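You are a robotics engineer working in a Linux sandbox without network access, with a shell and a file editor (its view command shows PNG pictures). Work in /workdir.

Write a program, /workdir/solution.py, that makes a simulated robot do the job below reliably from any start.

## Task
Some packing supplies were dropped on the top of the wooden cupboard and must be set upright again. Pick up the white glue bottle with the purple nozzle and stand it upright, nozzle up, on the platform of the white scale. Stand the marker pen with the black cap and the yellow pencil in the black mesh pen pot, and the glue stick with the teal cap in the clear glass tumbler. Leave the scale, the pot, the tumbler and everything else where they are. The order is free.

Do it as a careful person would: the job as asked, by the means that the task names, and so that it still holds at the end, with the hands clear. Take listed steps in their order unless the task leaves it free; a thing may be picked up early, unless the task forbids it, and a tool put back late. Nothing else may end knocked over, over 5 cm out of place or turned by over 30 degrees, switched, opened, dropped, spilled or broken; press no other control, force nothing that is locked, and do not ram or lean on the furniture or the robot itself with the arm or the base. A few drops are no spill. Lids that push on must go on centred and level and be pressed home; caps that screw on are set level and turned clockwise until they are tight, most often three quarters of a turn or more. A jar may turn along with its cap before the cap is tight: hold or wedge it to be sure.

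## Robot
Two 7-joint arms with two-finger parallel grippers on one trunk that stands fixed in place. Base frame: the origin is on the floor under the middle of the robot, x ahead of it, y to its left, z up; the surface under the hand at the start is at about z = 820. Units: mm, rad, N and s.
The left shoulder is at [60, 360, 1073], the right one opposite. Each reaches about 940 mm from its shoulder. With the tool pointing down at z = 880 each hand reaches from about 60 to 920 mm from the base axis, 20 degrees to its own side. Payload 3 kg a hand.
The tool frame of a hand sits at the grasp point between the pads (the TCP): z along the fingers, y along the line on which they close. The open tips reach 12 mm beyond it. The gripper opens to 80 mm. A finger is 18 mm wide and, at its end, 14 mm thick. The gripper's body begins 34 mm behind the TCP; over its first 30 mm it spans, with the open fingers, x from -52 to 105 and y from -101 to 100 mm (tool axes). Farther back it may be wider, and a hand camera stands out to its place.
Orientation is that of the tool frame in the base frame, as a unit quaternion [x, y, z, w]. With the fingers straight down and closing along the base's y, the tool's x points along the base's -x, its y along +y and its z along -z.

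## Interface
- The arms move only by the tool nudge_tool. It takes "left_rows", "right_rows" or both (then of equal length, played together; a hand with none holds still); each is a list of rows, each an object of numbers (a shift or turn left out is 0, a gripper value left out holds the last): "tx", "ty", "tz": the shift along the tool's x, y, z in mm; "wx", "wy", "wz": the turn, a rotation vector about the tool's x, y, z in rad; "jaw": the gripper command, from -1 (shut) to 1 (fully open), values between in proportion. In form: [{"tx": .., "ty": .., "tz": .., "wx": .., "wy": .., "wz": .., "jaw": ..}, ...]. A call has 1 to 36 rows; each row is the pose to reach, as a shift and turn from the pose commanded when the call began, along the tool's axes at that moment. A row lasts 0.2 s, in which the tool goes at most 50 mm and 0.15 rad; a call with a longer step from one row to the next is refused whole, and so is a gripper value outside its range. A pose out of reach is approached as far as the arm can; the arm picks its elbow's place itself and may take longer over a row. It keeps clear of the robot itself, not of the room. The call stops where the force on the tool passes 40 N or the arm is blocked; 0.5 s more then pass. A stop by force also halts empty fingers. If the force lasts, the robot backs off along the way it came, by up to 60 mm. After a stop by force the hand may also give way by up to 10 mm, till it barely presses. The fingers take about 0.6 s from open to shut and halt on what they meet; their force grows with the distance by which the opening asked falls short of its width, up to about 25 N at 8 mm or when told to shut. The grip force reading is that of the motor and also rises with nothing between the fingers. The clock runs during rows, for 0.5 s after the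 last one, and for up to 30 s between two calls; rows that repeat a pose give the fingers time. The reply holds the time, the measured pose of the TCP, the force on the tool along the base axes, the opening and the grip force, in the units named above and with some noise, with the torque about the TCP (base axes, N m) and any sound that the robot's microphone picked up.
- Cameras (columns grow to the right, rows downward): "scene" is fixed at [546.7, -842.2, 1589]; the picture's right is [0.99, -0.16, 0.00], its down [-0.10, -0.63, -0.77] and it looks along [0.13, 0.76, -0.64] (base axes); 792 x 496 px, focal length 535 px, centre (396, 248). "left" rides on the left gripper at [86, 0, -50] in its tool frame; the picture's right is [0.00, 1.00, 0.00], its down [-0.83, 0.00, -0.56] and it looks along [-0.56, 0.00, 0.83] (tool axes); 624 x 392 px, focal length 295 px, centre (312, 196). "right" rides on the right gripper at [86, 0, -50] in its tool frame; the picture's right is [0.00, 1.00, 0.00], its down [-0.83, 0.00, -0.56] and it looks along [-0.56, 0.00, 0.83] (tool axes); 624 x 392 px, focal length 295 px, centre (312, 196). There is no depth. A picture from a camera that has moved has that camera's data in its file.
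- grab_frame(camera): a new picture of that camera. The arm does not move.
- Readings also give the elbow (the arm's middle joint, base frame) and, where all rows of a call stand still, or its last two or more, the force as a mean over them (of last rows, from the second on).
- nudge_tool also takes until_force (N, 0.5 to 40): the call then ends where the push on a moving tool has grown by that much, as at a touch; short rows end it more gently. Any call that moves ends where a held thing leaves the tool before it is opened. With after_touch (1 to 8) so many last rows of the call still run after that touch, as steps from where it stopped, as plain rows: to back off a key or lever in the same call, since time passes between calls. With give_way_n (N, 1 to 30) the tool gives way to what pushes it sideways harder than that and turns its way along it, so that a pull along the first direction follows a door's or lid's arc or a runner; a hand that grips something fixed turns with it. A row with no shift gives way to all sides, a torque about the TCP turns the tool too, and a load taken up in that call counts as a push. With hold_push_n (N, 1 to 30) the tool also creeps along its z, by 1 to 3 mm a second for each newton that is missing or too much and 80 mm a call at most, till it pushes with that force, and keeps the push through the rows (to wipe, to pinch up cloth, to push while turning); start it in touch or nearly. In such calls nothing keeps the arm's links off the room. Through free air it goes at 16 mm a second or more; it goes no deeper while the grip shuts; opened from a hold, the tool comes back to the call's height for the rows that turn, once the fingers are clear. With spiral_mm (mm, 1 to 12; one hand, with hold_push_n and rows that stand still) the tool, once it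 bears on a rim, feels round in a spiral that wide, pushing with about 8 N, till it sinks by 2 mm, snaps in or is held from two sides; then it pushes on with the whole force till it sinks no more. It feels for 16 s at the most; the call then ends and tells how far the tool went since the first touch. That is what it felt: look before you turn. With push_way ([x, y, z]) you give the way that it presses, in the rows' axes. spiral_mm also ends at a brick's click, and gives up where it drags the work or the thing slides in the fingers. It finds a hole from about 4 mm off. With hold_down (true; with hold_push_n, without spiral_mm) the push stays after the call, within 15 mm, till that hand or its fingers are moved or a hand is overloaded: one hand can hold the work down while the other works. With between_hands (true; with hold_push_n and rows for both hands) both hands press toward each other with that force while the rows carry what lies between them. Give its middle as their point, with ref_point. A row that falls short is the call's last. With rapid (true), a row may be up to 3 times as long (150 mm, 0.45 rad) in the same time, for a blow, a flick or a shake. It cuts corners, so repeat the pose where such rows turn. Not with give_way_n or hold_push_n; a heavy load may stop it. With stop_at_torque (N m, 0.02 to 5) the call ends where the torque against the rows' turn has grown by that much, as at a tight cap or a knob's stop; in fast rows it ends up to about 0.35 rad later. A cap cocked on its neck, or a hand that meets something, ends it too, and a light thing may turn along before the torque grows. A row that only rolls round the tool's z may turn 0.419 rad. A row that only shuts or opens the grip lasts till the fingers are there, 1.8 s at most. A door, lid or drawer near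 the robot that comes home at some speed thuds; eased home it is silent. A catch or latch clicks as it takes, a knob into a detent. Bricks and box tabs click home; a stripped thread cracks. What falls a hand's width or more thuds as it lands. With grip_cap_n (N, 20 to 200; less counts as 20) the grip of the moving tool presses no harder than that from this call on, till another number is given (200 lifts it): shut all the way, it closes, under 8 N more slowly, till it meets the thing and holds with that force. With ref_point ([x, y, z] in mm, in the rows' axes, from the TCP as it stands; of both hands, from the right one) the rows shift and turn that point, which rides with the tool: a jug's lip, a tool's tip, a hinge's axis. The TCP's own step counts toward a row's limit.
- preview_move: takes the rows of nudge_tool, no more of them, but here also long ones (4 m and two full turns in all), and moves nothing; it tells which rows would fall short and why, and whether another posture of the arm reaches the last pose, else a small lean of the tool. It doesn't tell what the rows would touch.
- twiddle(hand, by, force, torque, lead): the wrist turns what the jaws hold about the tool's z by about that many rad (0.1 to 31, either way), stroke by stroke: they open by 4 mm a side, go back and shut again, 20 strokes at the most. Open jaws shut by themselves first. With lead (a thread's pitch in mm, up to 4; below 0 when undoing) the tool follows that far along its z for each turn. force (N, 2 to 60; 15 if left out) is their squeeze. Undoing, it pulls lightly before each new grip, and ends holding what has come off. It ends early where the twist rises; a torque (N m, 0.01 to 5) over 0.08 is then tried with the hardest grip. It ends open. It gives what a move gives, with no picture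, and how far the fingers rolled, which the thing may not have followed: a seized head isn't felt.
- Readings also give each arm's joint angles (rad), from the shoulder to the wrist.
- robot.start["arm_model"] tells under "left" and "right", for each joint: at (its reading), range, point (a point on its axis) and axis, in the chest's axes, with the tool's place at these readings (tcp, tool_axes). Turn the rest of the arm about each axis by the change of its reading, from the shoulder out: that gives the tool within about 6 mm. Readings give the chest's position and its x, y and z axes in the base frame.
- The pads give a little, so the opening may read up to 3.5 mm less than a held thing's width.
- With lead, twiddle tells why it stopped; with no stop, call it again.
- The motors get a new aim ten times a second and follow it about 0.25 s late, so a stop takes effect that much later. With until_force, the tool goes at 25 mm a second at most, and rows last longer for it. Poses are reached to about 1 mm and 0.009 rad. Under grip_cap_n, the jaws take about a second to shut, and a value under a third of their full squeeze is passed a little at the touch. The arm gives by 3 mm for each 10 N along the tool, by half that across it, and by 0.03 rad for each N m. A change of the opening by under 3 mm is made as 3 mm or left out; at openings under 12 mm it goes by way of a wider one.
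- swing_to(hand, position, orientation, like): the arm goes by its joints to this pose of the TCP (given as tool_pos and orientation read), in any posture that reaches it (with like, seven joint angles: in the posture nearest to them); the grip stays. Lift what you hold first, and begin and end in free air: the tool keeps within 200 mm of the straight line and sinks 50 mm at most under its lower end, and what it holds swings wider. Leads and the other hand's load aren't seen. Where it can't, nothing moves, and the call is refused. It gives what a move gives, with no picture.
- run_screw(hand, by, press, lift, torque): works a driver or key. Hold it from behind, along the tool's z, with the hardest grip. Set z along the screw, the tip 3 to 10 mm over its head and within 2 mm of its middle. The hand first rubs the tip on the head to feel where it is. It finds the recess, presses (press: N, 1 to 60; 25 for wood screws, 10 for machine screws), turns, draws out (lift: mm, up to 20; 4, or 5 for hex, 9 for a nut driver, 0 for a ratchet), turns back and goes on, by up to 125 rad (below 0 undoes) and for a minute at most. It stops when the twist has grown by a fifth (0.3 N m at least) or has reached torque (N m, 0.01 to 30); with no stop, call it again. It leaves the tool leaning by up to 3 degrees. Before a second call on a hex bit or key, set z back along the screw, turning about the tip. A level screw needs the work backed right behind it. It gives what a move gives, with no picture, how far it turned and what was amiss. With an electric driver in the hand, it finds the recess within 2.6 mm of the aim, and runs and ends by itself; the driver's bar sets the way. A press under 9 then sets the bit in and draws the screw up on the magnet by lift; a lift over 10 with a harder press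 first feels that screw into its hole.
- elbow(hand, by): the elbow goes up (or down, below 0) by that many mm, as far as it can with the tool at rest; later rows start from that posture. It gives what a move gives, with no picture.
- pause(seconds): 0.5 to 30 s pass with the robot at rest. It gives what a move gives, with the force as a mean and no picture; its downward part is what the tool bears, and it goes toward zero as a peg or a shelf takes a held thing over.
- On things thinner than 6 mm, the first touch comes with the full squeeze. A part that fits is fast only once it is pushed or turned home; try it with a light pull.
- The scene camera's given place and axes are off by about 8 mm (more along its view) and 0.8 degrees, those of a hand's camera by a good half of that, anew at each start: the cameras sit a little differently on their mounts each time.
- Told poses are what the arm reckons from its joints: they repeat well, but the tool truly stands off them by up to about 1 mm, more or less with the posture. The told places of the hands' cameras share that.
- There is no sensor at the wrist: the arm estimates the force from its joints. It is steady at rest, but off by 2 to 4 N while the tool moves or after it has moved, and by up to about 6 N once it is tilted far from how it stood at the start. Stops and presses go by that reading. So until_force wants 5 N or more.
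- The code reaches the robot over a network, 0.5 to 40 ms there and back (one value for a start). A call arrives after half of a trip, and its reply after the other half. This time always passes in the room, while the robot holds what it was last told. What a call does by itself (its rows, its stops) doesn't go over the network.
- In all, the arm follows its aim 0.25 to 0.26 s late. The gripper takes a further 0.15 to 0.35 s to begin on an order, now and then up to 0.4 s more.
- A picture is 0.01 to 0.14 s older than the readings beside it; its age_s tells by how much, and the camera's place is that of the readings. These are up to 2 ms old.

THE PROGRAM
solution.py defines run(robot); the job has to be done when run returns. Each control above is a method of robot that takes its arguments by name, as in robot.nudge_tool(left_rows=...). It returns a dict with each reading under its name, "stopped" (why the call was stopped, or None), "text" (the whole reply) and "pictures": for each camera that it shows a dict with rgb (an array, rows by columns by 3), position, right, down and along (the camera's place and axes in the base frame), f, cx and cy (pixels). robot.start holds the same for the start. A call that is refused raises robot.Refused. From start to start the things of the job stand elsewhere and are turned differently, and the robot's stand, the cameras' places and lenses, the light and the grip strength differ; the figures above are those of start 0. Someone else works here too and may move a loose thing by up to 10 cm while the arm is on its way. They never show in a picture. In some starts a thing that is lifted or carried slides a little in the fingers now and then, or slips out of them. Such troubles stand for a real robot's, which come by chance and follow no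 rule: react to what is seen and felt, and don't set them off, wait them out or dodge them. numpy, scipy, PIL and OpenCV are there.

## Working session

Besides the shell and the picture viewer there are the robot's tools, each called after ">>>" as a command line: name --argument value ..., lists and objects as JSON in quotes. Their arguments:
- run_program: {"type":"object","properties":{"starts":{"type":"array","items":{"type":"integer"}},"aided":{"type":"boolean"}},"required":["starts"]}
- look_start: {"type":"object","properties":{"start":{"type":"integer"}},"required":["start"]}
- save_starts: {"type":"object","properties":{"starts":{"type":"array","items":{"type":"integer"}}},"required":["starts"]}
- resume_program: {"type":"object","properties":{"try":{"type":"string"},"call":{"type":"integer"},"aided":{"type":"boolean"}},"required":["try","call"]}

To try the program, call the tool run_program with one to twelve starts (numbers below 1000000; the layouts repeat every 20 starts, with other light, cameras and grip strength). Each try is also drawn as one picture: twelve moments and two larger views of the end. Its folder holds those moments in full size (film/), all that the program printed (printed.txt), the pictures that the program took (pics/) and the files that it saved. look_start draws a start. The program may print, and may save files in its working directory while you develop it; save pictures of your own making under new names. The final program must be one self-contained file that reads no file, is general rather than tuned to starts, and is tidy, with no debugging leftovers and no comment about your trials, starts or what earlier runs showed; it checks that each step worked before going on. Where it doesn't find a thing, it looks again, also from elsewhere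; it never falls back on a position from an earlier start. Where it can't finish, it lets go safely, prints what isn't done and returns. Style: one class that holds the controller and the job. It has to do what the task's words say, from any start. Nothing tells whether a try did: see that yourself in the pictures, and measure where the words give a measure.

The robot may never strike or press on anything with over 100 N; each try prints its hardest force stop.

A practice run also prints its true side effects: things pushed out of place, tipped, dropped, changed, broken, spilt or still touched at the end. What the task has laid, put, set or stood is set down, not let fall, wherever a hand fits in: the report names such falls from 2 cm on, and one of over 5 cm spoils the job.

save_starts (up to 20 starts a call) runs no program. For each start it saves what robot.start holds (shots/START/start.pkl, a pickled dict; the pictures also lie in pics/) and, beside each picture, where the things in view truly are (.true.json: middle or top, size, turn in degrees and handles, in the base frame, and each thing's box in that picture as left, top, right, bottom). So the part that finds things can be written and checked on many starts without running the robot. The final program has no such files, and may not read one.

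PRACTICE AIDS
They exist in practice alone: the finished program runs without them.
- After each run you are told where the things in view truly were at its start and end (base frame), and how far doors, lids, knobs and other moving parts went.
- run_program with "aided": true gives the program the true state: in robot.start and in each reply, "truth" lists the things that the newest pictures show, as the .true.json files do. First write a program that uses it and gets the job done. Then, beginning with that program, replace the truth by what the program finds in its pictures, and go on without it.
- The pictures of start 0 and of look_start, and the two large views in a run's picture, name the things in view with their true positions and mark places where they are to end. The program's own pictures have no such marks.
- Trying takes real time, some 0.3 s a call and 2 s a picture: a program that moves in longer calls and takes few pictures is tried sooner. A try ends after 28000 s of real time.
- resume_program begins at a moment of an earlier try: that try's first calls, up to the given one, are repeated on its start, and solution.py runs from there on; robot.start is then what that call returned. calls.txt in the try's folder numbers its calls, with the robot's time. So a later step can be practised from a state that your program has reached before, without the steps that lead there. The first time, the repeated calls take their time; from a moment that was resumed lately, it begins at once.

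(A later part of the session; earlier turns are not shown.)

```bash
cd /workdir/dev && cat p1b_scene.py
```

```text
def find_scale(views, z, x, y, step=2.5):
    """The pose of the scale, its x axis pointing from the display to the pan, and how well it fits."""
    grid = level_grid(z + SCALE.height, step, (x[0] - 150, x[1] + 150), (y[0] - 150, y[1] + 150))
    white = level_map(views, [v.tones[..., WHITE] - v.tones[..., WOOD] for v in views], grid)[..., 0]
    cells = np.moveaxis(np.mgrid[-60:61, -60:61], 0, -1) * step

    def match(angle):
        inset = (SCALE.half - np.abs(cells @ turn(np.radians(angle) * UP)[:2, :2])).min(-1)
        kernel = np.clip(inset / step, -1, 1) * ramp(inset, -14, -10) * np.where(inset > 12, 0.15, 1)
        score = cv2.filter2D(white, -1, kernel / np.abs(kernel).sum(), borderType=cv2.BORDER_CONSTANT)
        return score.max(), angle, peaks(score, 1, 1)[0]

    rough = max(match(angle) for angle in range(0, 180, 6))[1]
    score, angle, (r, c) = max(match(rough + change) for change in range(-3, 4))
    pose = frame(np.r_[grid[r, c, :2], z], UP, heading(angle))
    strips = np.stack(combinations([-85, -80, -75, -70, 70, 75, 80, 85], np.arange(-60, 61, 4), [SCALE.height]), -1)
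    light = level_map(views, [v.tones[..., LIGHT].copy() for v in views], moved(pose, strips).reshape(8, -1, 3))
    printed = np.abs(np.diff(light, axis=1)).reshape(2, -1).sum(1)
    return frame(pose[:3, 3], UP, pose[:3, 0] * np.sign(printed[0] - printed[1] + 1e-9)), score


def floor_under(world, pose):
    """The height of what a thing in this pose would rest on."""
    for name, base in world.poses.items():
        off = (pose[:3, 3] - base[:3, 3]) @ base[:3, :2]
        if name in CUPS and length(off) < CUPS[name].radius and pose[2, 3] < world.z + CUPS[name].height:
            return world.z + CUPS[name].floor
        if name == "scale" and (np.abs(off) < SCALE.half).all():
            return world.z + SCALE.height
    return world.z


def find(world, name, views, x, y):
    """The likeliest pose of a thing within these ranges, and how well it fits."""
    if name == "scale":
        pose, quality = find_scale(views, world.z, x, y)
        reversed_ = name in world.poses and pose[:3, 0] @ world.poses[name][:3, 0] < -0.8
        return pose @ np.diag([-1, -1, 1, 1]) if reversed_ else pose, quality
    if name in CUPS:
        return find_cup(name, views, world.z, x, y, world.poses)
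    shape, wide = SHAPES[name], SHAPES[name].half + 10
    guesses = search(shape, views, world.z, (x[0] - wide, x[1] + wide), (y[0] - wide, y[1] + wide))
    if name == "pencil":
        guesses += [guess @ np.diag([1, -1, -1, 1]) for guess in guesses[:3]]
    fits = [settle(shape, guess, views, floor_under(world, guess)) for guess in guesses]
    if name in world.poses:
        pose, quality = settle(shape, world.poses[name], views, floor_under(world, world.poses[name]))
        fits.append((pose, quality + 0.03))
    return max(fits, key=lambda fitted: fitted[1])


def solid(name, pose):
    """Points whose hull covers a thing."""
    if name in SHAPES:
        return moved(pose, SHAPES[name].points[:, ::2].reshape(-1, 3))
    if name in CUPS:
        ring = heading(np.arange(0, 360, 15)) * (CUPS[name].radius + 2)
        return moved(pose, np.vstack([ring, ring + (CUPS[name].height + 4) * UP]))
    return moved(pose, np.stack(combinations((-1, 1), (-1, 1), (0, 1)), -1) * np.r_[SCALE.half, SCALE.height])


def is_home(world, name, pose=None):
    """Whether a thing stands where it belongs, as it was last found or in the given pose."""
    pose, home = world.poses.get(name) if pose is None else pose, world.poses.get(HOMES[name])
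    if pose is None or home is None:
        return False
    tilt, low = tilt_of(pose[:3, 2]), lowest(SHAPES[name], pose) - world.z
    if HOMES[name] in CUPS:
        foot = pose[:3, 3] - np.sign(pose[2, 2]) * SHAPES[name].half * pose[:3, 2]
        return length((foot - home[:3, 3])[:2]) < CUPS[HOMES[name]].radius + 6 and min(tilt, 180 - tilt) < 50 and low < 35
    off = (pose[:3, 3] - home[:3, 3]) @ home[:3, :2] - (SCALE.pan_shift, 0)
    return tilt < 10 and np.abs(off).max() < SCALE.pan_half - 33 and abs(low - SCALE.height) < 12


# ---------------------------------------------------------------- the cupboard and its clutter

def find_top(views, z, step=2.0):
    """The ranges of x and y that the cupboard's top covers."""
    grid = level_grid(z, step)
    wood, light = np.moveaxis(level_map(views, [v.tones[..., [WOOD, LIGHT]].copy() for v in views], grid), -1, 0)
    xs, ys = grid[:, 0, 0], grid[0, :, 1]
    middle = np.abs(ys) < 400
    back = xs[np.flatnonzero(np.percentile(wood[:, middle], 75, axis=1) > 0.5)[-1]]
    edge = np.abs(np.median(light[3:, middle] - light[:-3, middle], axis=1))
    front = xs[2 + np.argmax(edge * (xs[3:] > back - 550) * (xs[3:] < back - 350))]
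    across = ys[np.percentile(wood[(xs > back - 200) & (xs < back)], 75, axis=0) > 0.5]
    return (front, back), (across[0], across[-1])


def agreement(views, z):
    """Over a level grid: how well the views agree on the pattern there (1 at best)."""
    grid, total, power, count = level_grid(z, 3.0), 0, 0, 0
    for view in views:
        at = project(view, grid)
        there = read(view.clear * (1 - view.known), at, cv2.INTER_NEAREST)
        there &= length(grid[..., :2] - view.place[:2]) < 1.5 * (view.place[2] - z)
        tones, there = read(view.tones[..., LIGHT:], at), there[..., None].astype(np.float32)
        fine, broad = (cv2.GaussianBlur(tones * there, (0, 0), blur)
                       / (cv2.GaussianBlur(there, (0, 0), blur)[..., None] + 1e-3) for blur in (0.7, 2))
        pattern = (fine - broad) * there
        total, power, count = total + pattern, power + pattern ** 2, count + there
    shared, whole = (cv2.GaussianBlur(a.sum(-1), (0, 0), 7) for a in (total ** 2 - power, power * (count - 1)))
    return shared / (whole + 1e-6)


def nearby_median(value, sure):
    filled = np.where(sure > 0.5, value, nearby_mean(value, sure))
    low, span = filled.min(), np.ptp(filled) / 255 + 1e-6
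    return cv2.medianBlur(((filled - low) / span).astype(np.uint8), 71) * span + low


def backdrop(view, world, flat):
    """For each pixel of a view: 1 where it shows the bare top or wall, -1 where it shows a strange thing, else 0."""
    spot = on_level(view, np.moveaxis(np.indices(view.clear.shape)[::-1], 0, -1), world.z)
    x, y = spot[..., 0], spot[..., 1]
    inset = np.minimum(world.x[1] - x, np.minimum(y - world.y[0], world.y[1] - y))
    on_top, on_wall = (x > world.x[0]) & (inset > 8), (x > world.x[0]) & (inset < -8)
    light, red, blue = cv2.split(cv2.GaussianBlur(view.tones[..., LIGHT:], (0, 0), 1.0))
    sure = view.clear * on_top * ramp(view.tones[..., WOOD], 0.7, 1).astype(np.float32)
    odd = (red - blue < 0.78 * nearby_median(red - blue, sure)) | (blue < -0.55)
    detail = np.abs(light - cv2.GaussianBlur(light, (0, 0), 2))
    odd |= (light > nearby_median(light, sure) + 0.2) | (detail > 0.045)
    odd &= read(flat, (spot[..., 1::-1] - (ROOM_Y[0], ROOM_X[0])) / 3, cv2.INTER_NEAREST) == 0
    rough = (detail > 0.02) & (inset < -25)
    sure = (view.clear * on_wall * ~rough * (np.hypot(red + 0.065, blue) < 0.1)).astype(np.float32)
    rough |= np.hypot(red - nearby_mean(red, sure, 3), blue - nearby_mean(blue, sure, 3)) > 0.06
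    thing = cv2.medianBlur(((on_top & odd | on_wall & rough) * view.clear).astype(np.uint8), 3)
    strange = cv2.morphologyEx(thing * (1 - view.known), cv2.MORPH_CLOSE, np.ones((13, 13), np.uint8))
    holes, _ = ndimage.label(strange == 0)
    strange |= np.bincount(holes.ravel())[holes] < 3000
    return (view.clear * (x > world.x[0]) * (1.0 - 2 * strange - thing * view.known * (1 - strange))).astype(np.float32)


def carve(views, world):
    """The cells over the top that may hold a strange thing: views show one along them, and next to none shows none."""
    level, *higher = (agreement(views, world.z + height) for height in (0.5, 12, 28))
    flat = (level > np.maximum(np.max(higher, 0) + 0.15, 0.4)).astype(np.uint8)
    cells = level_grid(world.z, CELL)[:, :, None] + (np.arange(62)[:, None] + 0.5) * CELL * UP
    free, taken = np.zeros((2,) + cells.shape[:3], np.uint8)
    for view in views:
        view.kind = backdrop(view, world, flat)
        said = read(view.kind, project(view, cells.reshape(len(cells), -1, 3)), cv2.INTER_NEAREST).reshape(free.shape)
        free += said > 0
        taken += said < 0
    held = (taken >= 2) & (free * 4 <= taken) & (cells[..., 0] < world.x[1] + 10)
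    labels, _ = ndimage.label(ndimage.binary_opening(held, np.ones((2, 2, 2))))
    rooted = np.zeros(labels.max() + 1, bool)
    rooted[labels[:, :, :4]] = True
    rooted[labels[cells[..., 0] > world.x[1]]] = True
    held = (rooted | (np.bincount(labels.ravel()) > 600))[labels] & (labels > 0)
    for k in range(1, held.shape[2]):
        held[..., k] |= held[..., k - 1] & (free[..., k] == 0)
    return held
```

```bash
cd /workdir/dev && cat p2_plan.py
```

```text
# ---------------------------------------------------------------- the robot's body

# Balls (x, y, z, radius) in the tool frame; a finger's y counts outward from the face of its pad.
FINGER = np.array([(x, y, 10.5, 1) for x in (-8, 8) for y in (1, 13)]
                  + [(-2, 7, 4.5, 7), (2, 7, 4.5, 7), (-5, 11, -4, 4), (5, 11, -4, 4),
                     (0, 10, -8, 9.5), (0, 13, -18, 11.5), (0, 15, -29, 12)], float)
PALM = np.array([(0, y, -56, 25) for y in np.linspace(-78, 78, 7)] + [(0, y, -82, 29) for y in (-75, -38, 38, 75)]
                + [(x, y, -47, 14) for x in (-7, 7) for y in (-88, 88)]
                + [(-40, y, z, 17) for y in (-6, 6) for z in (-52, -70)]
                + [(91, 0, -65, 24), (62, 0, -78, 13), (40, 0, -86, 13), (0, -95, -105, 22),
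                   (-42, 42, -130, 36), (0, 0, -120, 48), (0, 0, -165, 58), (0, 0, -220, 75)], float)
# Balls along the arm: between which two joints, how far along, radius.
LINKS = np.array([(1, 2, 0.6, 90), (2, 3, 0.5, 100), (3, 4, 0.25, 90), (3, 4, 0.5, 85), (3, 4, 0.75, 90),
                  (4, 5, 0, 95)])
FINGERS = np.arange(2 * len(FINGER) + len(PALM)) < 2 * len(FINGER)
WRIST = 207.0
RESTING_JOINTS = np.array([0.0, -0.3, 0.0, 1.6, 0.0, 1.6, -0.8])
JOINT_CARE = np.array([1.0, 1.0, 1.5, 0.3, 0.7, 0.5, 0.1])
SEEDS = RESTING_JOINTS + np.array([(0, 0, 0, 0, q5, 0, q7) for q5 in (-1, 1) for q7 in (-1.5, 1.5)])
SPOKES = unit(np.delete(np.stack(combinations(*[(-1, 0, 1)] * 3), -1), 13, 0))


def hand_balls(width):
    """The balls of both fingers at this opening, then those of the rest of the hand."""
    finger = FINGER + np.multiply.outer(np.asarray(width)[..., None] / 2, (0, 1, 0, 0))
    return np.concatenate([finger, finger * (1, -1, 1, 1), np.broadcast_to(PALM, finger.shape[:-2] + PALM.shape)], -2)


def placed(pose, balls):
    middles = moved(pose, balls[..., :3])
    return np.concatenate([middles, np.broadcast_to(balls[..., 3:], middles.shape[:-1] + (1,))], -1)


def link_balls(joints):
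    a, b = (joints[..., LINKS[:, k].astype(int), :] for k in (0, 1))
    middles = a + (b - a) * LINKS[:, 2:3]
    return np.concatenate([middles, np.broadcast_to(LINKS[:, 3:], middles.shape[:-1] + (1,))], -1)


def skin(balls):
    """Points on these balls."""
    return (balls[:, None, :3] + balls[:, None, 3:] * SPOKES).reshape(-1, 3)


def make_arm(model, chest, camera):
    axes, tool = unit(model["axis"]), np.array(model["tool_axes"], float)
    cross = np.array([np.cross(np.eye(3), axis) for axis in axes])
    low, high = np.array(model["range"], float).T
    return Record(at=np.array(model["at"], float), low=low, high=high, points=np.array(model["point"]) + chest,
                  axes=axes, cross=cross, camera=camera, tool=frame(np.array(model["tcp"]) + chest, tool[2], tool[0]))


def forward(arm, postures):
    """The tool's poses, the joints' places and the joints' axes for rows of joint angles."""
    angles = postures - arm.at
    turns = np.eye(3) + np.sin(angles)[..., None, None] * arm.cross
    turns += (1 - np.cos(angles))[..., None, None] * (arm.cross @ arm.cross)
    pose, points, axes = np.tile(np.eye(4), (len(postures), 1, 1)), [], []
    spin, shift = np.tile(np.eye(3), (len(postures), 1, 1)), 0
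    for j in range(7):
        points.append(spin @ arm.points[j] + shift)
        axes.append(spin @ arm.axes[j])
        spin = spin @ turns[:, j]
        shift = points[j] - spin @ arm.points[j]
    pose[:, :3, :3], pose[:, :3, 3] = spin, shift
    return pose @ arm.tool, np.stack(points, 1), np.stack(axes, 1)


def jacobian(tools, points, axes):
    return np.swapaxes(np.concatenate([np.cross(axes, tools[:, None, :3, 3] - points) / 300, axes], -1), 1, 2)


def solve(arm, goals, postures, steps=30, relax=True):
    """Postures near the given ones that put the tool at the goals, and which of them do.

    With relax the spare freedom takes the joints away from their stops; else they move as little as they can."""
    for step in range(steps + 1):
        tools, points, axes = forward(arm, postures)
        spin = Rotation.from_matrix(goals[:, :3, :3] @ np.swapaxes(tools[:, :3, :3], 1, 2)).as_rotvec()
        miss = np.hstack([(goals - tools)[:, :3, 3] / 300, spin])
        if step == steps:
            return postures, length(miss) < 0.004
        slope, drift = jacobian(tools, points, axes), np.zeros_like(postures)
        if relax and step < steps - 4:
            drift = 0.1 * JOINT_CARE * (RESTING_JOINTS - postures) + 0.5 * (
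                np.maximum(arm.low + 0.7 - postures, 0) - np.maximum(postures - arm.high + 0.7, 0))
        miss = miss * np.minimum(1, 0.6 / (length(miss) + 1e-9))[:, None] - (slope @ drift[..., None])[..., 0]
        pull = np.linalg.solve(slope @ np.swapaxes(slope, 1, 2) + 0.002 * np.eye(6), miss[..., None])
        postures = np.clip(postures + drift + (pull * slope).sum(1), arm.low + 0.05, arm.high - 0.05)


def strain(arm, postures):
    """The cost of postures; it grows near the joints' stops and where the arm loses a direction of motion."""
    slope = jacobian(*forward(arm, postures))
    mobility = np.sqrt(np.abs(np.linalg.eigvalsh(slope @ np.swapaxes(slope, 1, 2))[:, 0]))
    margin = np.minimum(postures - arm.low, arm.high - postures)
    cost = (np.maximum(0.55 - margin, 0) ** 2).sum(1) * 30 + np.maximum(0.25 - mobility, 0) ** 2 * 150
    cost += 0.2 * (JOINT_CARE * (postures - RESTING_JOINTS) ** 2).sum(1)
    return np.where((margin.min(1) > 0.17) & (mobility > 0.06) & (postures[:, 3] > 0.6), cost, np.inf)


def reach_cost(arm, tools):
    """A quick guess at how hard these poses are to reach."""
    far = length(tools[..., :3, 3] - WRIST * tools[..., :3, 2] - arm.points[0])
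    return np.where((far < 795) & (tools[..., 2, 2] < 0.12), np.maximum(far - 690, 0) ** 2 / 2500, np.inf)


def best_postures(world, hand, tools):
    """For each pose of the tool the best posture found and its cost."""
    arm, now = world.arms[hand], world.postures[hand]
    seeds = np.vstack([SEEDS, now])
    postures, fits = solve(arm, np.repeat(tools, len(seeds), 0), np.tile(seeds, (len(tools), 1)))
    cost = np.full(len(postures), np.inf)
    gap = clearance(world, link_balls(forward(arm, postures[fits])[1]))
    cost[fits] = strain(arm, postures[fits]) + tightness(gap) + 0.25 * length(postures[fits] - now)
    best = cost.reshape(-1, len(seeds)).argmin(1) + len(seeds) * np.arange(len(tools))
    return postures[best], cost[best]


# ---------------------------------------------------------------- keeping clear

def thing_gap(shape, pose, points):
    """About how far points lie outside a shape."""
    x, y, along = np.moveaxis((points - pose[:3, 3]) @ pose[:3, :3], -1, 0)
    radius = np.hypot(x, y) + 1e-6
    skin_at = radius / (np.hypot(x / half_width(shape, along), y / half_width(shape, along, 2)) + 1e-9)
    side, end = radius - np.minimum(skin_at, half_width(shape, along)), np.abs(along) - shape.half
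    return np.minimum(np.maximum(side, end), 0) + np.hypot(np.maximum(side, 0), np.maximum(end, 0))


def clearance(world, balls, touching=False):
    """How far each set of balls stays from everything. Those marked as touching may touch the top or the scale."""
    points, radius = balls[..., :3], balls[..., 3]
    x, y, height = points[..., 0], points[..., 1], points[..., 2] - world.z
    cells = [(x - ROOM_X[0]) / CELL, (y - ROOM_Y[0]) / CELL, height / CELL - 0.5]
    gap = ndimage.map_coordinates(world.clutter, cells, order=1, mode="nearest")
    gap = np.hypot(gap, np.maximum(ROOM_X[0] - x, 0) + np.maximum(height - world.clutter.shape[2] * CELL, 0)) - 4
    gap = np.minimum(gap, np.minimum(world.x[1] + 4 - x, np.minimum(y - world.y[0], world.y[1] - y) + 200))
    support = np.maximum(height, world.x[0] - 40 - x)
    for name, pose in world.poses.items():
        if name in SHAPES:
            gap = np.minimum(gap, thing_gap(SHAPES[name], pose, points))
        elif name in CUPS:
            ring = np.hypot(x - pose[0, 3], y - pose[1, 3]) - CUPS[name].radius
            gap = np.minimum(gap, np.hypot(ring, np.maximum(height - CUPS[name].height, 0)) - 2)
        else:
            beside = np.abs((points - pose[:3, 3]) @ pose[:3, :2]) - SCALE.half
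            support = np.minimum(support, np.maximum(beside.max(-1), height - SCALE.height))
    if world.other is not None and gap.size:
        apart = cdist(points.reshape(-1, 3), world.other[:, :3]) - world.other[:, 3]
        gap = np.minimum(gap, apart.min(1).reshape(gap.shape) - 15)
    support = np.where(touching & (support - radius > -0.8), np.inf, support)
    return (np.minimum(gap, support) - radius).min(-1)


def tightness(gap):
    """The cost of passing things by that gap."""
    return np.where(gap > 1, 8 * np.exp(-np.abs(gap) / 5) + 2 * np.exp(-np.abs(gap) / 25), np.inf)


def without(world, name):
    return Record(**{**vars(world), "poses": {n: pose for n, pose in world.poses.items() if n != name}})


def swing_is_safe(world, arm, start, end, load, carrying):
    postures = np.linspace(start, end, 6 + int(25 * np.abs(end - start).max()))
    tools, joints, _ = forward(arm, postures)
    balls, path = np.concatenate([placed(tools, load), link_balls(joints)], 1), tools[:, :3, 3]
    gap, gone = clearance(world, balls), np.r_[0, length(np.diff(balls[:, :len(load), :3], axis=0)).mean(1).cumsum()]
    need = np.minimum(np.minimum(gap[0] + 0.1 * gone, gap[-1] + 0.1 * (gone[-1] - gone)) - 3, 35)
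    front = min(world.x[0] + 70, path[0, 0] - 10, path[-1, 0] - 10) if carrying else 350
    return ((gap > need).all() and length(path - np.linspace(path[0], path[-1], len(path))).max() < 140
            and path[:, 2].min() > path[[0, -1], 2].min() - 30 and path[:, 0].min() > front)


def route(world, hand, goal, load, carrying, spread):
    """Postures by which an arm can swing to the goal posture, or None."""
    arm, start, random = world.arms[hand], world.postures[hand], np.random.default_rng(0)
    if swing_is_safe(world, arm, start, goal, load, carrying):
        return [goal]
    nodes = start + (goal - start) * np.clip(random.uniform(-0.2, 1.2, (1500, 1)), 0, 1)
    nodes += random.normal(size=nodes.shape) * random.uniform(0.05, spread, (len(nodes), 1))
    tools, joints, _ = forward(arm, nodes)
    good = clearance(world, np.concatenate([placed(tools, load), link_balls(joints)], 1)) > 40
    good &= (np.minimum(nodes - arm.low, arm.high - nodes).min(1) > 0.2) & (nodes[:, 3] > 0.6)
    good &= tools[:, 0, 3] > (world.x[0] + 70 if carrying else 400)
    good &= tools[:, 2, 3] < world.z + (330 if carrying else 550)
    nodes = np.vstack([start, goal, nodes[good][:120]])
    effort, passed = cdist(nodes, nodes) ** 1.2 + 0.5, {}
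    effort[0, 1] = np.inf
    for _ in range(700):
        before, path = dijkstra(effort, indices=0, return_predecessors=True)[1], [1]
        if before[1] < 0:
            return None
        while path[0] != 0:
            path.insert(0, before[path[0]])
        for a, b in zip(path, path[1:]):
            if (a, b) not in passed:
                passed[a, b] = swing_is_safe(world, arm, nodes[a], nodes[b], load, carrying)
            if not passed[a, b]:
                effort[a, b] = np.inf
                break
        else:
            return list(nodes[path[1:]])
    return None


def vantages(world, hand, wish, targets, load):
    """Postures, best first, from which a hand's camera sees the targets from near the wished place."""
    arm, places = world.arms[hand], wish + np.vstack([np.zeros(3)] + [SPOKES * far for far in (50, 110, 190)])
    sights = targets + np.linspace(0.1, 0.9, 17)[:, None, None, None] * (places[:, None] - targets)
    sights = np.concatenate([sights, np.zeros(sights.shape[:-1] + (1,))], -1)
    hidden = (clearance(world, np.moveaxis(sights, 0, 2)) < 0).mean(1)
    cameras = frame(places[:, None], (targets.mean(0) - places)[:, None], heading(np.arange(5, 360, 30)))
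    cameras[..., :3, :3] = cameras[..., :3, :3] @ turn([-0.15, 0, 0])
    tools = (cameras @ np.linalg.inv(arm.camera)).reshape(-1, 4, 4)
    cost = np.repeat(length(places - wish) / 50 + 6 * hidden, cameras.shape[1]) + reach_cost(arm, tools)
    cost += tightness(clearance(world, placed(tools, load)) - 38) + np.where(tools[:, 0, 3] > 400, 0, np.inf)
    order = [k for k in np.argsort(cost)[:90] if np.isfinite(cost[k])]
    if not order:
        return []
    postures, effort = best_postures(world, hand, tools[order])
    effort += cost[order] + 0.5 * length(postures - world.postures[hand])
    return [postures[k] for k in np.argsort(effort)[:4] if np.isfinite(effort[k])]


# ---------------------------------------------------------------- grasps and moves

def make_grasps(name):
    """Ways to hold a thing: the tool's pose in the thing's frame, the width held and a cost."""
    shape, grasps = SHAPES[name], []
    for along, roll, bite, cost in HOLDS[name]:
        width = 2 * length(heading(roll)[:2] * (half_width(shape, along), half_width(shape, along, 2)))
        for slant, side in zip(*combinations(SLANTS, (1, -1))):
            out, back = heading(roll + 90), heading(roll + 90, slant)
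            depth = max(11.5 * (back @ out) + 9 * abs(back[2]) - bite, 0)
            pose = frame(along * UP + depth * out, -back, side * np.cross(heading(roll), back))
            balls = placed(pose, hand_balls([width + 12, width]))
            gap = thing_gap(shape, np.eye(4), balls[..., :3]) - balls[..., 3]
            if gap[0].min() > 1.5 and gap[1].min() > -1.5:
                grasps.append(Record(pose=pose, width=width, cost=cost))
    return grasps


def rolled(shape, pose):
    """The poses that a shape can't be told from."""
    angles = np.arange(0, 360, 15 if shape.round else 180)
    if shape.round:
        pose = frame(pose[:3, 3], pose[:3, 2], np.cross(UP, pose[:3, 2]) + (1e-6, 0, 0))
    return pose @ frame(np.zeros(3), UP, heading(angles))


def thing_balls(shape):
    along = np.linspace(-1, 1, 13) * shape.half
    along = np.clip(along, half_width(shape, -shape.half, 2) - shape.half, shape.half - half_width(shape, shape.half, 2))
    wide, thick = half_width(shape, along), half_width(shape, along, 2)
    return np.vstack([np.stack([side * (wide - thick), 0 * along, along, thick], 1) for side in (1, -1)[shape.round:]])


def way_free(world, name, pose):
    """The short first shift by which a thing best comes free of its neighbours."""
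    sides = np.vstack([np.zeros(3), 6 * heading(np.arange(0, 360, 45)), 12 * heading(np.arange(0, 360, 45))])
    steps = sides[:, None] + np.array([15, 35, 60, 90])[:, None] * UP
    gap = clearance(world, placed(shifted(pose, steps), thing_balls(SHAPES[name])), True).min(1)
    return sides[np.argmax(np.minimum(gap, 7) - 0.2 * length(sides))] + 15 * UP


def along_way(poses, ways):
    """Poses all along ways that each consist of two shifts from a pose."""
    steps = np.concatenate([np.linspace(0, ways[:, 0], 3)[:-1], np.linspace(ways[:, 0], ways[:, 1], 6)])
    return shifted(poses, steps)


def rate_strokes(world, hand, name, options, rise):
    """Completes options for taking (rise None) or setting down a thing with their ways in and out and their cost."""
    arm, each, taking = world.arms[hand], np.arange(len(options)), rise is None
    tools, things = (np.array([getattr(option, key) for option in options]) for key in ("tool", "thing"))
    widths, back = np.array([option.grasp.width for option in options]), -tools[:, :3, 2]

    def rate(way, balls):
        gaps = clearance(world, placed(along_way(tools, way), balls), FINGERS)
        return tightness(gaps.min(0)) + 0.5 * tightness(gaps[-1] - 12)

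    empty = np.stack([45 * back, HOVER * back if taking else 70 * back + 55 * UP], 1)
    plays = np.array([13, 7] if taking else [13, 7, 4.5])[:, None]
    openings = np.minimum(widths + 2 * plays, 80)
    opened = np.array([rate(empty, hand_balls(opening)) for opening in openings]) + 6 / plays
    first = np.broadcast_to(way_free(world, name, things[0]) if taking else 15 * UP, back.shape)
    ends = [LIFT * UP, LIFT * unit(UP + 3 * back)] if taking else [(rise - 15) * UP]
    ways = np.array([np.stack([first, first + end], 1) for end in ends])
    loaded = np.array([rate(way, hand_balls(widths)) for way in ways])
    if taking:
        gaps = [clearance(world, placed(along_way(things, way)[2:], thing_balls(SHAPES[name]))).min(0) for way in ways]
        loaded[1] += 1 + 0.5 * np.maximum(np.minimum(gaps[0], 10) - gaps[1], 0) ** 2
    opening, full = openings[opened.argmin(0), each], ways[loaded.argmin(0), each]
    postures, cost = best_postures(world, hand, tools)
    cost += opened.min(0) + 0.5 * loaded.min(0)
    for way in (full, empty) if taking else (empty, full):
        entry = postures
        for poses in along_way(tools, way)[2:]:
            entry, fits = solve(arm, poses, entry, 3, relax=False)
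            cost += np.where(fits & (clearance(world, link_balls(forward(arm, entry)[1])) > 0), 0, np.inf)
        cost += 0.3 * strain(arm, entry)
    for k, option in enumerate(options):
        option.cost += cost[k]
        option.opening, option.empty, option.loaded, option.entry = opening[k], empty[k], full[k], entry[k]


def options_for(world, hand, name, groups, grasps, rise=None, bias=0.0, tries=3, most=350):
    """For each group of poses of a thing and each grasp: the best way to take it (rise None) or set it down there."""
    world, found = without(world, name), {}
    if not len(groups) or not grasps:
        return found
    tools = groups[:, None] @ np.array([grasp.pose for grasp in grasps])[:, None]
    least = np.array([grasp.width + (12 if rise is None else 9) for grasp in grasps])[:, None]
    least = np.broadcast_to(least, tools.shape[:3])
    plain = bias + 0.5 * np.array([grasp.cost for grasp in grasps])[:, None] + (tilt_of(-tools[..., :3, 2]) / 70) ** 4
    rough = plain + reach_cost(world.arms[hand], tools)
    rough[tools[..., 2, 3] + 11.5 * tools[..., 2, 2] - (least / 2 + 13) * np.abs(tools[..., 2, 1]) < world.z - 1] = np.inf
    for back in (0, 70):
        live = np.isfinite(rough)
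        poses = shifted(tools[live], back * (UP if rise else -tools[live][:, :3, 2]))
        rough[live] += tightness(clearance(world, placed(poses, hand_balls(least[live])), FINGERS))
    ranked = np.argsort(rough, -1)[..., :tries]
    picks = sorted((rough[s, g, k] + 1.5 * rank, s, g, k) for (s, g, rank), k in np.ndenumerate(ranked))
    options = [Record(hand=hand, key=(s, g), grasp=grasps[g], thing=groups[s, k], tool=tools[s, g, k], cost=plain[s, g, k])
               for cost, s, g, k in picks[:most] if np.isfinite(cost)]
    if options:
        rate_strokes(world, hand, name, options, rise)
    for option in sorted(options, key=lambda option: -option.cost):
        if np.isfinite(option.cost):
            found[option.key] = option
    return found


def goal_poses(world, name):
    """Poses in which a thing may be let go at its home, their costs, and from how high it has to come down."""
    shape, home = SHAPES[name], world.poses[HOMES[name]]
    if HOMES[name] not in CUPS:
        poses = frame(home[:3, 3] + SCALE.pan_shift * home[:3, 0], UP, heading(np.arange(0, 360, 10)))
        return resting(shape, poses, world.z + SCALE.height), 0.0, SETTING
    cup, pen = CUPS[HOMES[name]], HOMES[name] == "pen pot"
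    offsets = np.vstack([np.zeros(3)] + [far * heading(np.arange(0, 360, 60)) for far in ((10, 21) if pen else (10,))])
    which, spin, lean = combinations(range(len(offsets)), np.arange(0, 360, 15), (8, 17) if pen else (0,))
    axes = heading(spin - 90, lean)
    middles = home[:3, 3] + offsets[which] + axes * (shape.half - 0.5 * cup.height)
    poses, rise = resting(shape, frame(middles, axes, heading(spin)), world.z + cup.floor), cup.height + 30
    way = shifted(poses[:, None], np.linspace(0, rise, 12)[:, None] * UP)
    gap = clearance(without(world, name), placed(way, thing_balls(shape)), True).min(1)
    return poses[gap > 3], 2 * tightness(gap[gap > 3] - 2), rise


def spare_poses(world, name):
    """Groups of poses on the free part of the top where a thing can wait for another grasp."""
    shape, others = SHAPES[name], without(world, name)
    spots = level_grid(world.z + 20, 20, (world.x[0] + 110, world.x[0] + 260), (-260, 241)).reshape(-1, 3)
    room = clearance(others, np.c_[spots, np.full(len(spots), 10)][:, None], True)
    merit, chosen = np.minimum(room, 80) - 0.1 * np.abs(spots[:, 1]) - 0.05 * np.abs(spots[:, 0] - world.x[0] - 150), []
    for _ in range(8):
        chosen.append(spots[merit.argmax()])
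        merit -= 60 * ramp(length(spots - chosen[-1]), 110, 30)
    aims = [] if name == "glue stick" else [(heading(a), heading(a + 90)) for a in range(0, 360, 30)]
    if HOMES[name] != "pen pot":
        aims += [(UP, heading(a)) for a in range(0, 1 if shape.round else 180, 45)]
    poses = resting(shape, np.array([frame(spot, *aim) for spot in chosen for aim in aims]), world.z)
    balls = placed(poses, thing_balls(shape))
    fits = clearance(without(others, "scale"), balls, True) > 15
    fits &= (clearance(others, balls + (0, 0, 8, 8), True) > 5) & (balls[..., 0].min(1) > world.x[0] + 45)
    return np.array([rolled(shape, pose) for pose in poses[fits]])


def cheapest(options, count=40):
    """The best of these options, their grasps and their costs."""
    best = sorted(options.values(), key=lambda option: option.cost)[:count]
    return best, [option.grasp for option in best], np.array([option.cost for option in best])[:, None]


def plan_move(world, name):
    """The next move for a thing, or None: how to take it, whether it then goes home, and how to set it down."""
    poses, bias, rise = goal_poses(world, name)
    takes, ends, plans = {}, {}, []
    for hand in HANDS:
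        takes[hand] = options_for(world, hand, name, rolled(SHAPES[name], world.poses[name])[None], GRASPS[name], tries=6)
        ends[hand] = options_for(world, hand, name, poses[None], GRASPS[name], rise, bias, tries=8)
        taken, grasps, costs = cheapest(takes[hand])
        puts = options_for(world, hand, name, poses[None], grasps, rise, costs + bias, tries=8)
        plans += [Record(cost=put.cost, take=taken[g], home=True, put=put) for (_, g), put in puts.items()]
    easiest = sum(min((o.cost for hand in HANDS for o in side[hand].values()), default=0) for side in (takes, ends))
    if min((plan.cost for plan in plans), default=np.inf) > easiest + DETOUR:
        spare = spare_poses(world, name)
        onward = np.full(len(spare), 99.0)
        for hand in HANDS:
            _, grasps, costs = cheapest(ends[hand])
            for (s, _), take in options_for(world, hand, name, spare, grasps, None, costs, 2).items():
                onward[s] = min(onward[s], take.cost)
        for hand in HANDS:
            taken, grasps, costs = cheapest(takes[hand])
            puts = options_for(world, hand, name, spare, grasps, SETTING, costs + onward[:, None, None], 2)
            plans += [Record(cost=put.cost + DETOUR / 2, take=taken[g], home=False, put=put) for (_, g), put in puts.items()]
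    return min(plans, key=lambda plan: plan.cost, default=None)


GRASPS = {name: make_grasps(name) for name in SHAPES}
```

```bash
cd /workdir/dev && cat p3_job.py
```

```text
# ---------------------------------------------------------------- the controller and the job

class Job:
    """Drives the robot through the job. A step that fails raises RuntimeError, and its thing is tried anew."""

    def __init__(self, robot):
        self.robot, self.readings = robot, dict(robot.start)
        arms = {}
        for hand in HANDS:
            view = make_view(robot.start["pictures"][hand], hand)
            camera = np.linalg.inv(self.tool(hand)) @ frame(view.place, view.axes[:, 2], view.axes[:, 0])
            arms[hand] = make_arm(robot.start["arm_model"][hand], np.array(robot.start["chest position"]), camera)
        self.world = Record(arms=arms, postures={hand: self.posture(hand) for hand in HANDS}, z=820.0, poses={}, other=None)
        self.mounts, self.casts, self.scans = dict.fromkeys(HANDS, np.zeros(6)), {}, []
        self.held, self.parked, self.last_seen = None, set(), {}

    # Readings and motion

    def call(self, control, **arguments):
        """Works a control and takes over its readings; gives why it was stopped, if it was."""
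        try:
            reply = getattr(self.robot, control)(**arguments)
        except self.robot.Refused as refusal:
            raise RuntimeError(f"{control} was refused: {refusal}") from refusal
        self.readings.update(reply)
        self.world.postures = {hand: self.posture(hand) for hand in HANDS}
        if self.held and self.width(self.held.hand) < 0.4 * self.held.grasp.width:
            name = self.held.name
            self.last_seen[name], self.held = np.r_[self.held_pose()[:2, 3], self.world.z + 20], None
            raise RuntimeError(f"the {name} slipped out of the fingers")
        return reply["stopped"]

    def tool(self, hand):
        axes = Rotation.from_quat(self.readings[f"{hand}_orientation"]).as_matrix()
        return frame(np.array(self.readings[f"{hand}_tool_pos"], float), axes[:, 2], axes[:, 0])

    def posture(self, hand):
        return np.array(self.readings[f"{hand}_joint angles"], float)

    def width(self, hand):
        return self.readings[f"{hand}_width"]

    def holds(self, hand):
        return self.held is not None and self.held.hand == hand

    def held_pose(self):
        return self.tool(self.held.hand) @ np.linalg.inv(self.held.grasp.pose)

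    def load(self, hand):
        """The balls of a hand and of what it holds, in its tool frame."""
        balls = hand_balls(self.width(hand))
        if self.holds(hand):
            balls = np.vstack([balls, placed(np.linalg.inv(self.held.grasp.pose), thing_balls(SHAPES[self.held.name]))])
        return balls

    def body(self, hand, load):
        joints = forward(self.world.arms[hand], self.posture(hand)[None])[1][0]
        return np.vstack([placed(self.tool(hand), load), link_balls(joints)])

    def world_for(self, hand):
        """The world with the other arm in it."""
        return Record(**{**vars(self.world), "other": self.body(OTHER[hand], self.load(OTHER[hand]))})

    def glide(self, ways, pace=40.0, **guard):
        """Takes tools along straight lines through the poses given for each hand, at pace mm a row."""
        stops = {}
        for hand, poses in ways.items():
            steps = np.linalg.inv(self.tool(hand)) @ np.reshape(poses, (-1, 4, 4))
            stops[hand] = np.vstack([np.zeros(6), np.c_[steps[:, :3, 3], Rotation.from_matrix(steps[:, :3, :3]).as_rotvec()]])
        legs = np.abs(np.diff(list(stops.values()), axis=1))
        counts = np.ceil(np.maximum(length(legs[..., :3]) / pace, length(legs[..., 3:]) / 0.12).max(0) + 1e-6).astype(int)
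        rows = {f"{hand}_rows": [dict(zip(("tx", "ty", "tz", "wx", "wy", "wz"), row.tolist()))
                                 for a, b, count in zip(way, way[1:], counts) for row in np.linspace(a, b, count + 1)[1:]]
                for hand, way in stops.items()}
        self.parked -= ways.keys()
        return self.call("nudge_tool", **rows, **guard)

    def move(self, hand, poses, pace=40.0, **guard):
        """Glides one tool through free air and checks that it got there."""
        stopped = self.glide({hand: poses}, pace, **guard)
        if stopped or length(self.tool(hand)[:3, 3] - np.reshape(poses, (-1, 4, 4))[-1, :3, 3]) > 5:
            raise RuntimeError(f"the {hand} hand did not get there: {stopped or 'out of reach'}")

    def set_jaws(self, hand, opening):
        self.call("nudge_tool", **{f"{hand}_rows": [{"jaw": float(opening / 40 - 1)}] * 3})

    def swing(self, hand, goal):
        """Takes an arm to a posture by a way that keeps clear of everything; tells whether there was one."""
        world, arm = self.world_for(hand), self.world.arms[hand]
        for spread in (0.45, 0.8):
            hops = route(world, hand, goal, self.load(hand), self.holds(hand), spread)
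            if hops:
                break
        else:
            return False
        self.parked.discard(hand)
        for posture, pose in zip(hops, forward(arm, np.array(hops))[0]):
            stopped = self.call("swing_to", hand=hand, position=pose[:3, 3].tolist(), like=posture.tolist(),
                                orientation=Rotation.from_matrix(pose[:3, :3]).as_quat().tolist())
            if stopped:
                raise RuntimeError(f"the {hand} arm was stopped: {stopped}")
        return True

    def park(self, hand):
        if hand not in self.parked:
            poses = np.array([pointing(PARKING * (1, SIDE[hand], 1), spin) for spin in range(0, 360, 45)])
            postures, cost = best_postures(self.world_for(hand), hand, poses)
            cost += length(postures - self.posture(hand))
            if not any(self.swing(hand, postures[k]) for k in np.argsort(cost)[:3] if np.isfinite(cost[k])):
                raise RuntimeError(f"the {hand} arm found no way out")
            self.parked.add(hand)

    def enter(self, hand, pose, posture):
        """Takes a tool to the pose from which a stroke begins."""
        step = np.linalg.inv(self.tool(hand)) @ pose
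        if length(step[:3, 3]) < 25 and np.trace(step[:3, :3]) > 2.9 and np.abs(posture - self.posture(hand)).max() < 0.6:
            self.move(hand, pose)
            return True
        self.park(OTHER[hand])
        if not self.swing(hand, posture):
            raise RuntimeError(f"the {hand} arm found no way there")
        return False

    # Looking

    def snap(self, *hands):
        """Views from these hands' cameras, with the robot's own body marked."""
        self.call("pause", seconds=0.5)
        views, fingers = [], len(FINGER)
        for hand in hands:
            view = make_view(self.robot.grab_frame(camera=hand)["pictures"][hand], hand)
            own, other = (self.body(h, hand_balls(self.width(h))) for h in (hand, OTHER[hand]))
            parts = [balls[k:k + fingers] for balls in (own, other) for k in (0, fingers)]
            view.robot = [skin(balls) for balls in parts + list(other[2 * fingers:, None])]
            correct(view, self.mounts[hand])
            view.clear = (~outline_mask(view, view.robot, 8 if self.casts else 25)).astype(np.uint8)
            if self.casts:
                classify(view, self.casts[hand])
            views.append(view)
        return views

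    def aim(self, hand, wish, targets):
        """Brings a hand's camera to see the targets from near the wished place; tells whether it could."""
        postures = vantages(self.world_for(hand), hand, np.array(wish, float), np.reshape(targets, (-1, 3)), self.load(hand))
        return any(self.swing(hand, posture) for posture in postures)

    def look(self, wish, targets):
        """Views of the targets from near the wished place, by the hand of that side."""
        hand = "left" if wish[1] > 0 else "right"
        hand = OTHER[hand] if self.holds(hand) else hand
        if not self.held and abs(self.tool(OTHER[hand])[1, 3] - wish[1]) < 450:
            self.park(OTHER[hand])
        return self.snap(hand) if self.aim(hand, wish, targets) else []

    def scan(self):
        """Views of the whole top from above."""
        (_, back), (right, left), z, views = self.world.x, self.world.y, self.world.z, []
        for y, ahead in ((right + 450, 0), (right + 150, 0), (right + 750, 0), (left - 550, 300), (left - 400, 0)):
            views += self.look((back - 190, y, z + 380), (back - 190, y + ahead, z + 0.4 * ahead))
        return views

    def learn_room(self):
        """Calibrates the cameras on the views taken so far and finds the top's height and edges."""
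        self.mounts, self.world.z = calibrate(self.scans, self.world.z)
        for view in self.scans:
            view.clear = (~outline_mask(view, view.robot, 8)).astype(np.uint8)
        self.casts = {h: colour_cast([v for v in self.scans if v.hand == h], self.world.z) for h in HANDS}
        for view in self.scans:
            classify(view, self.casts[view.hand])
        self.world.x, self.world.y = find_top(self.scans, self.world.z)

    def learn_clutter(self, views):
        """Marks the known things in new views and works out what else stands on the top."""
        for view in views:
            view.known = outline_mask(view, [solid(*thing) for thing in self.world.poses.items()], 3).astype(np.uint8)
        self.world.clutter = ndimage.distance_transform_edt(~carve(self.scans, self.world), CELL).astype(np.float32)

    def survey(self):
        for place, *angles in SURVEY:
            self.glide({h: pointing(np.multiply(place, (1, SIDE[h], 1)), *np.multiply(angles, (SIDE[h], 1, SIDE[h])))
                        for h in HANDS})
            self.scans += self.snap(*HANDS)
        self.learn_room()
        self.learn_clutter(self.scans)
        self.scans += self.scan()
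        self.learn_room()
        for name in SURE:
            self.locate(name, self.scans)
        self.learn_clutter(self.scans)

    def locate(self, name, views, near=None):
        """Finds a thing in views, near a place or anywhere on the top; tells whether it did."""
        if not views:
            return False
        x, y = (self.world.x, self.world.y) if near is None else np.add.outer(near[:2], (-115, 115))
        if self.held:
            views = [hiding(view, [solid(self.held.name, self.held_pose())]) for view in views]
        pose, quality = find(self.world, name, views, x, y)
        if quality > SURE[name]:
            self.world.poses[name] = pose
        if quality > SURE[name] or near is None:
            self.last_seen[name] = pose[:3, 3]
        return quality > SURE[name]

    def look_for(self, name, views):
        """Finds a thing about where it was last seen: in these views, else in new ones from other sides."""
        near = self.last_seen[name]
        for offset in ((-50, -30, 290), (-170, 110, 260), (-120, -170, 260)):
            if self.locate(name, views, near):
                return True
            views = views[-1:] + self.look(near + offset, near)
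        return self.locate(name, views, near)

    def relocate(self, name, views=()):
        """Finds a thing anew, if need be over the whole top."""
        if name in self.last_seen and self.look_for(name, list(views)):
            return
        self.world.poses.pop(name, None)
        if not self.locate(name, self.scan()) and not (name in self.last_seen and self.look_for(name, [])):
            raise LookupError(f"the {name} is not to be seen")

    def inspect(self, name):
        """Looks at a thing's neighbours from all round, to learn their outlines more closely."""
        place, views = self.world.poses[name][:3, 3], []
        for offset in ((0, 0, 300), (-30, -130, 280), (-60, -260, 220), (-30, 130, 280), (-60, 260, 220)):
            views += self.look(place + offset, place)
        self.scans += views
        self.learn_clutter(views)

    def check_grip(self, views):
        """Finds how the held thing sits in the fingers."""
        shape, tool, pose = SHAPES[self.held.name], self.tool(self.held.hand), self.held_pose()
        (x, y, z), arm = tool[:3, :3].T, pose[:3, 3] - tool[:3, 3]
        freedom = np.array([np.r_[6 * x, 0, 0, 0], np.r_[0.7 * y, 0, 0, 0], np.r_[6 * z, 0, 0, 0]]
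                           + [np.r_[np.cross(way, arm), way] for way in (0.02 * x, 0.15 * y, 0.02 * z, 0.1 * pose[:3, 2])])
        fits = [fit(shape, pose, views, freedom)]
        if fits[0][1] < 0.75:
            for slide, angle in zip(*combinations((-14, 0, 14), np.radians((-40, -25, -12, 0, 12, 25, 40)))):
                guess = tool @ frame(np.zeros(3), heading(0, np.degrees(angle)), (1, 0, 0)) @ np.linalg.inv(tool) @ pose
                pose_there, quality = fit(shape, shifted(guess, slide * guess[:3, 2]), views, freedom)
                fits.append((pose_there, quality - 0.06))
        pose, quality = max(fits, key=lambda fitted: fitted[1])
        if quality > 0.5:
            self.held.grasp = Record(pose=np.linalg.inv(pose) @ tool, width=self.held.grasp.width, cost=0.0)
        return quality > 0.5

    # Taking and setting down

    def approach(self, name, option):
        """Brings the open fingers near a thing. Gives the option as corrected by sight, or None if it won't do any more."""
        hand, views = option.hand, []
        self.set_jaws(hand, 80)
        self.enter(hand, shifted(option.tool, option.empty[1]), option.entry)
        for back in (40, 25):
            views += self.snap(hand)
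            found = self.locate(name, views, option.thing[:3, 3])
            poses = rolled(SHAPES[name], self.world.poses[name])
            bias = 20 * length(poses[:, :3, 0] - option.thing[:3, 0])
            fresh = options_for(self.world, hand, name, poses[None], [option.grasp], None, bias).get((0, 0))
            if not found or not fresh or length(moved(fresh.tool - option.tool, PALM[:, :3])).max() > 30:
                self.move(hand, shifted(option.tool, option.empty[1]))
                self.relocate(name, self.snap(hand))
                return None
            if back == 40 or fresh.opening != option.opening:
                self.set_jaws(hand, fresh.opening)
            option = fresh
            self.move(hand, shifted(option.tool, -back * option.tool[:3, 2]), 25)
        return option

    def take(self, name, option):
        """Picks a thing up; tells whether it was where the plan had it."""
        hand, option = option.hand, self.approach(name, option)
        if not option:
            return False
        if name == "pencil" and option.thing[2, 3] < self.world.z + 6:
            self.move(hand, shifted(option.tool, 4 * UP), 5, until_force=8)
            if self.glide({hand: shifted(option.tool, -3 * UP)}, 0.5, until_force=5):
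                self.glide({hand: shifted(self.tool(hand), 1.5 * UP)})
        else:
            self.move(hand, option.tool, 5, until_force=8)
        self.set_jaws(hand, 0)
        del self.world.poses[name]
        if not -6 < self.width(hand) - option.grasp.width < 4 or self.width(hand) < 2:
            raise RuntimeError(f"the fingers missed the {name}")
        self.held = Record(hand=hand, name=name, grasp=option.grasp)
        self.move(hand, shifted(option.tool, option.loaded), 10)
        self.check_grip(self.snap(hand))
        return True

    def plan_put(self, home, pose):
        """How to set the held thing down: at home or not, near that pose if it can be; else on any free spot."""
        hand, name, grasp, options = self.held.hand, self.held.name, self.held.grasp, {}
        if pose is not None:
            poses, bias, rise = goal_poses(self.world, name) if home else (rolled(SHAPES[name], pose), 0.0, SETTING)
            bias = bias + np.minimum(length(poses[:, :3, 3] - pose[:3, 3]) / 10 + 5 * length(poses[:, :3, 0] - pose[:3, 0]), 4)
            options = options_for(self.world, hand, name, poses[None], [grasp], rise, bias, tries=40)
        if not options:
            home, options = False, options_for(self.world, hand, name, spare_poses(self.world, name), [grasp], SETTING)
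        if not options:
            raise RuntimeError(f"there is no way to set the {name} down")
        return home, min(options.values(), key=lambda option: option.cost)

    def line_up(self, home, pose):
        """Brings the held thing over its place, and the other hand's camera to see both."""
        hand, name, watcher = self.held.hand, self.held.name, OTHER[self.held.hand]
        for looks in range(6):
            home, option = self.plan_put(home, pose)
            pose, place = option.thing, option.thing[:3, 3]
            if self.enter(hand, shifted(option.tool, option.loaded[1]), option.entry) and looks:
                return home, option
            targets = np.vstack([place, moved(shifted(pose, option.loaded[1]), np.outer((-0.9, 0), SHAPES[name].half * UP))])
            self.aim(watcher, place + (-170, 210 * SIDE[watcher], 230), targets)
            views = self.snap(hand, watcher)
            self.check_grip(views)
            if home:
                before = self.world.poses[HOMES[name]][:3, 3]
                self.relocate(HOMES[name], views)
                pose = shifted(pose, self.world.poses[HOMES[name]][:3, 3] - before)
        raise RuntimeError(f"the place for the {name} keeps changing")

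    def lower(self, home, option):
        """Lowers the held thing till it rests; tells whether it may be let go there."""
        hand, name, standing = self.held.hand, self.held.name, tilt_of(option.thing[:3, 2]) < 5
        if self.glide({hand: shifted(option.tool, 7 * UP)}, 5, until_force=9):
            return False
        self.glide({hand: shifted(option.tool, (-6 if standing else -0.5) * UP)}, 0.8, until_force=5)
        views = self.snap(hand, OTHER[hand])
        self.check_grip(views)
        if home:
            self.locate(HOMES[name], views, option.thing[:3, 3])
        pose = self.held_pose()
        rests = lowest(SHAPES[name], pose) < floor_under(self.world, pose) + 9
        rests &= pose[:3, 2] @ option.thing[:3, 2] > math.cos(math.radians(7 if standing else 12))
        return rests and (not home or is_home(self.world, name, pose))

    def put(self, home, pose):
        """Sets the held thing down, at its home or on a free spot, and sees where it has come to rest."""
        hand, name = self.held.hand, self.held.name
        for _ in range(3):
            home, option = self.line_up(home, pose)
            if self.lower(home, option):
                break
            pose = option.thing
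            self.move(hand, shifted(option.tool, option.loaded[1]), 15)
        else:
            raise RuntimeError(f"the {name} does not come to rest")
        self.world.poses[name], self.last_seen[name], self.held = self.held_pose(), self.held_pose()[:3, 3], None
        self.set_jaws(hand, option.opening)
        self.move(hand, shifted(self.tool(hand), option.empty), 15)
        self.relocate(name, self.snap(hand, OTHER[hand]))

    # The job

    def withdraw(self):
        """Takes hands that are among the things up and out."""
        for hand in HANDS:
            if self.tool(hand)[2, 3] < self.world.z + 170:
                if not self.holds(hand):
                    self.set_jaws(hand, min(self.width(hand) + 10, 80))
                self.glide({hand: shifted(self.tool(hand), 80 * (UP if self.holds(hand) else -self.tool(hand)[:3, 2]))}, 15)

    def let_go(self):
        """Lowers the held thing where it is, till it touches, and lets it go."""
        hand, name = self.held.hand, self.held.name
        drop = lowest(SHAPES[name], self.held_pose()) - self.world.z + 5
        self.glide({hand: shifted(self.tool(hand), -drop * UP)}, 15, until_force=6)
        self.last_seen[name], self.held = self.held_pose()[:3, 3], None
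        self.set_jaws(hand, min(self.width(hand) + 20, 80))
        self.glide({hand: shifted(self.tool(hand), -80 * self.tool(hand)[:3, 2])}, 15)

    def back_off(self):
        """After a failed step: gets the hands clear and empty."""
        for step in (self.withdraw, lambda: self.held and self.put(False, None), lambda: self.held and self.let_go()):
            with suppress(RuntimeError, LookupError):
                step()

    def deliver(self, name):
        """Brings a thing home, by as many moves as it takes."""
        inspected = False
        for _ in range(10):
            try:
                for needed in (HOMES[name], name):
                    if needed not in self.world.poses:
                        self.relocate(needed)
                if is_home(self.world, name):
                    return
                plan = plan_move(self.world, name)
                if not inspected and (plan is None or plan.take.cost > CRAMPED):
                    inspected = True
                    self.inspect(name)
                elif plan is None:
                    return
                elif self.take(name, plan.take):
                    self.put(plan.home, plan.put.thing)
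            except (RuntimeError, LookupError) as trouble:
                print(f"Trouble with the {name}: {trouble}.")
                self.back_off()
                if isinstance(trouble, LookupError):
                    return

    def review(self):
        """Looks once more at each home and at what belongs there."""
        for home in dict.fromkeys(HOMES.values()):
            with suppress(RuntimeError, LookupError):
                views = self.look(self.last_seen[home] + (-110, 0, 320), self.last_seen[home] + 60 * UP)
                for name in [home] + [name for name in HOMES if HOMES[name] == home]:
                    self.relocate(name, views)

    def run(self):
        self.survey()
        names = list(HOMES)
        if "glue bottle" in self.world.poses and tilt_of(self.world.poses["glue bottle"][:3, 2]) < 75:
            names.sort(key=lambda name: name != "glue bottle")
        for _ in range(2):
            for name in names:
                self.deliver(name)
            self.review()
            if all(is_home(self.world, name) for name in names):
                break
        for hand in HANDS:
            with suppress(RuntimeError):
                self.park(hand)
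        for name in names:
            if not is_home(self.world, name):
                print(f"Not done: the {name} is not in its place at the {HOMES[name]}.")


def run(robot):
    Job(robot).run()
```

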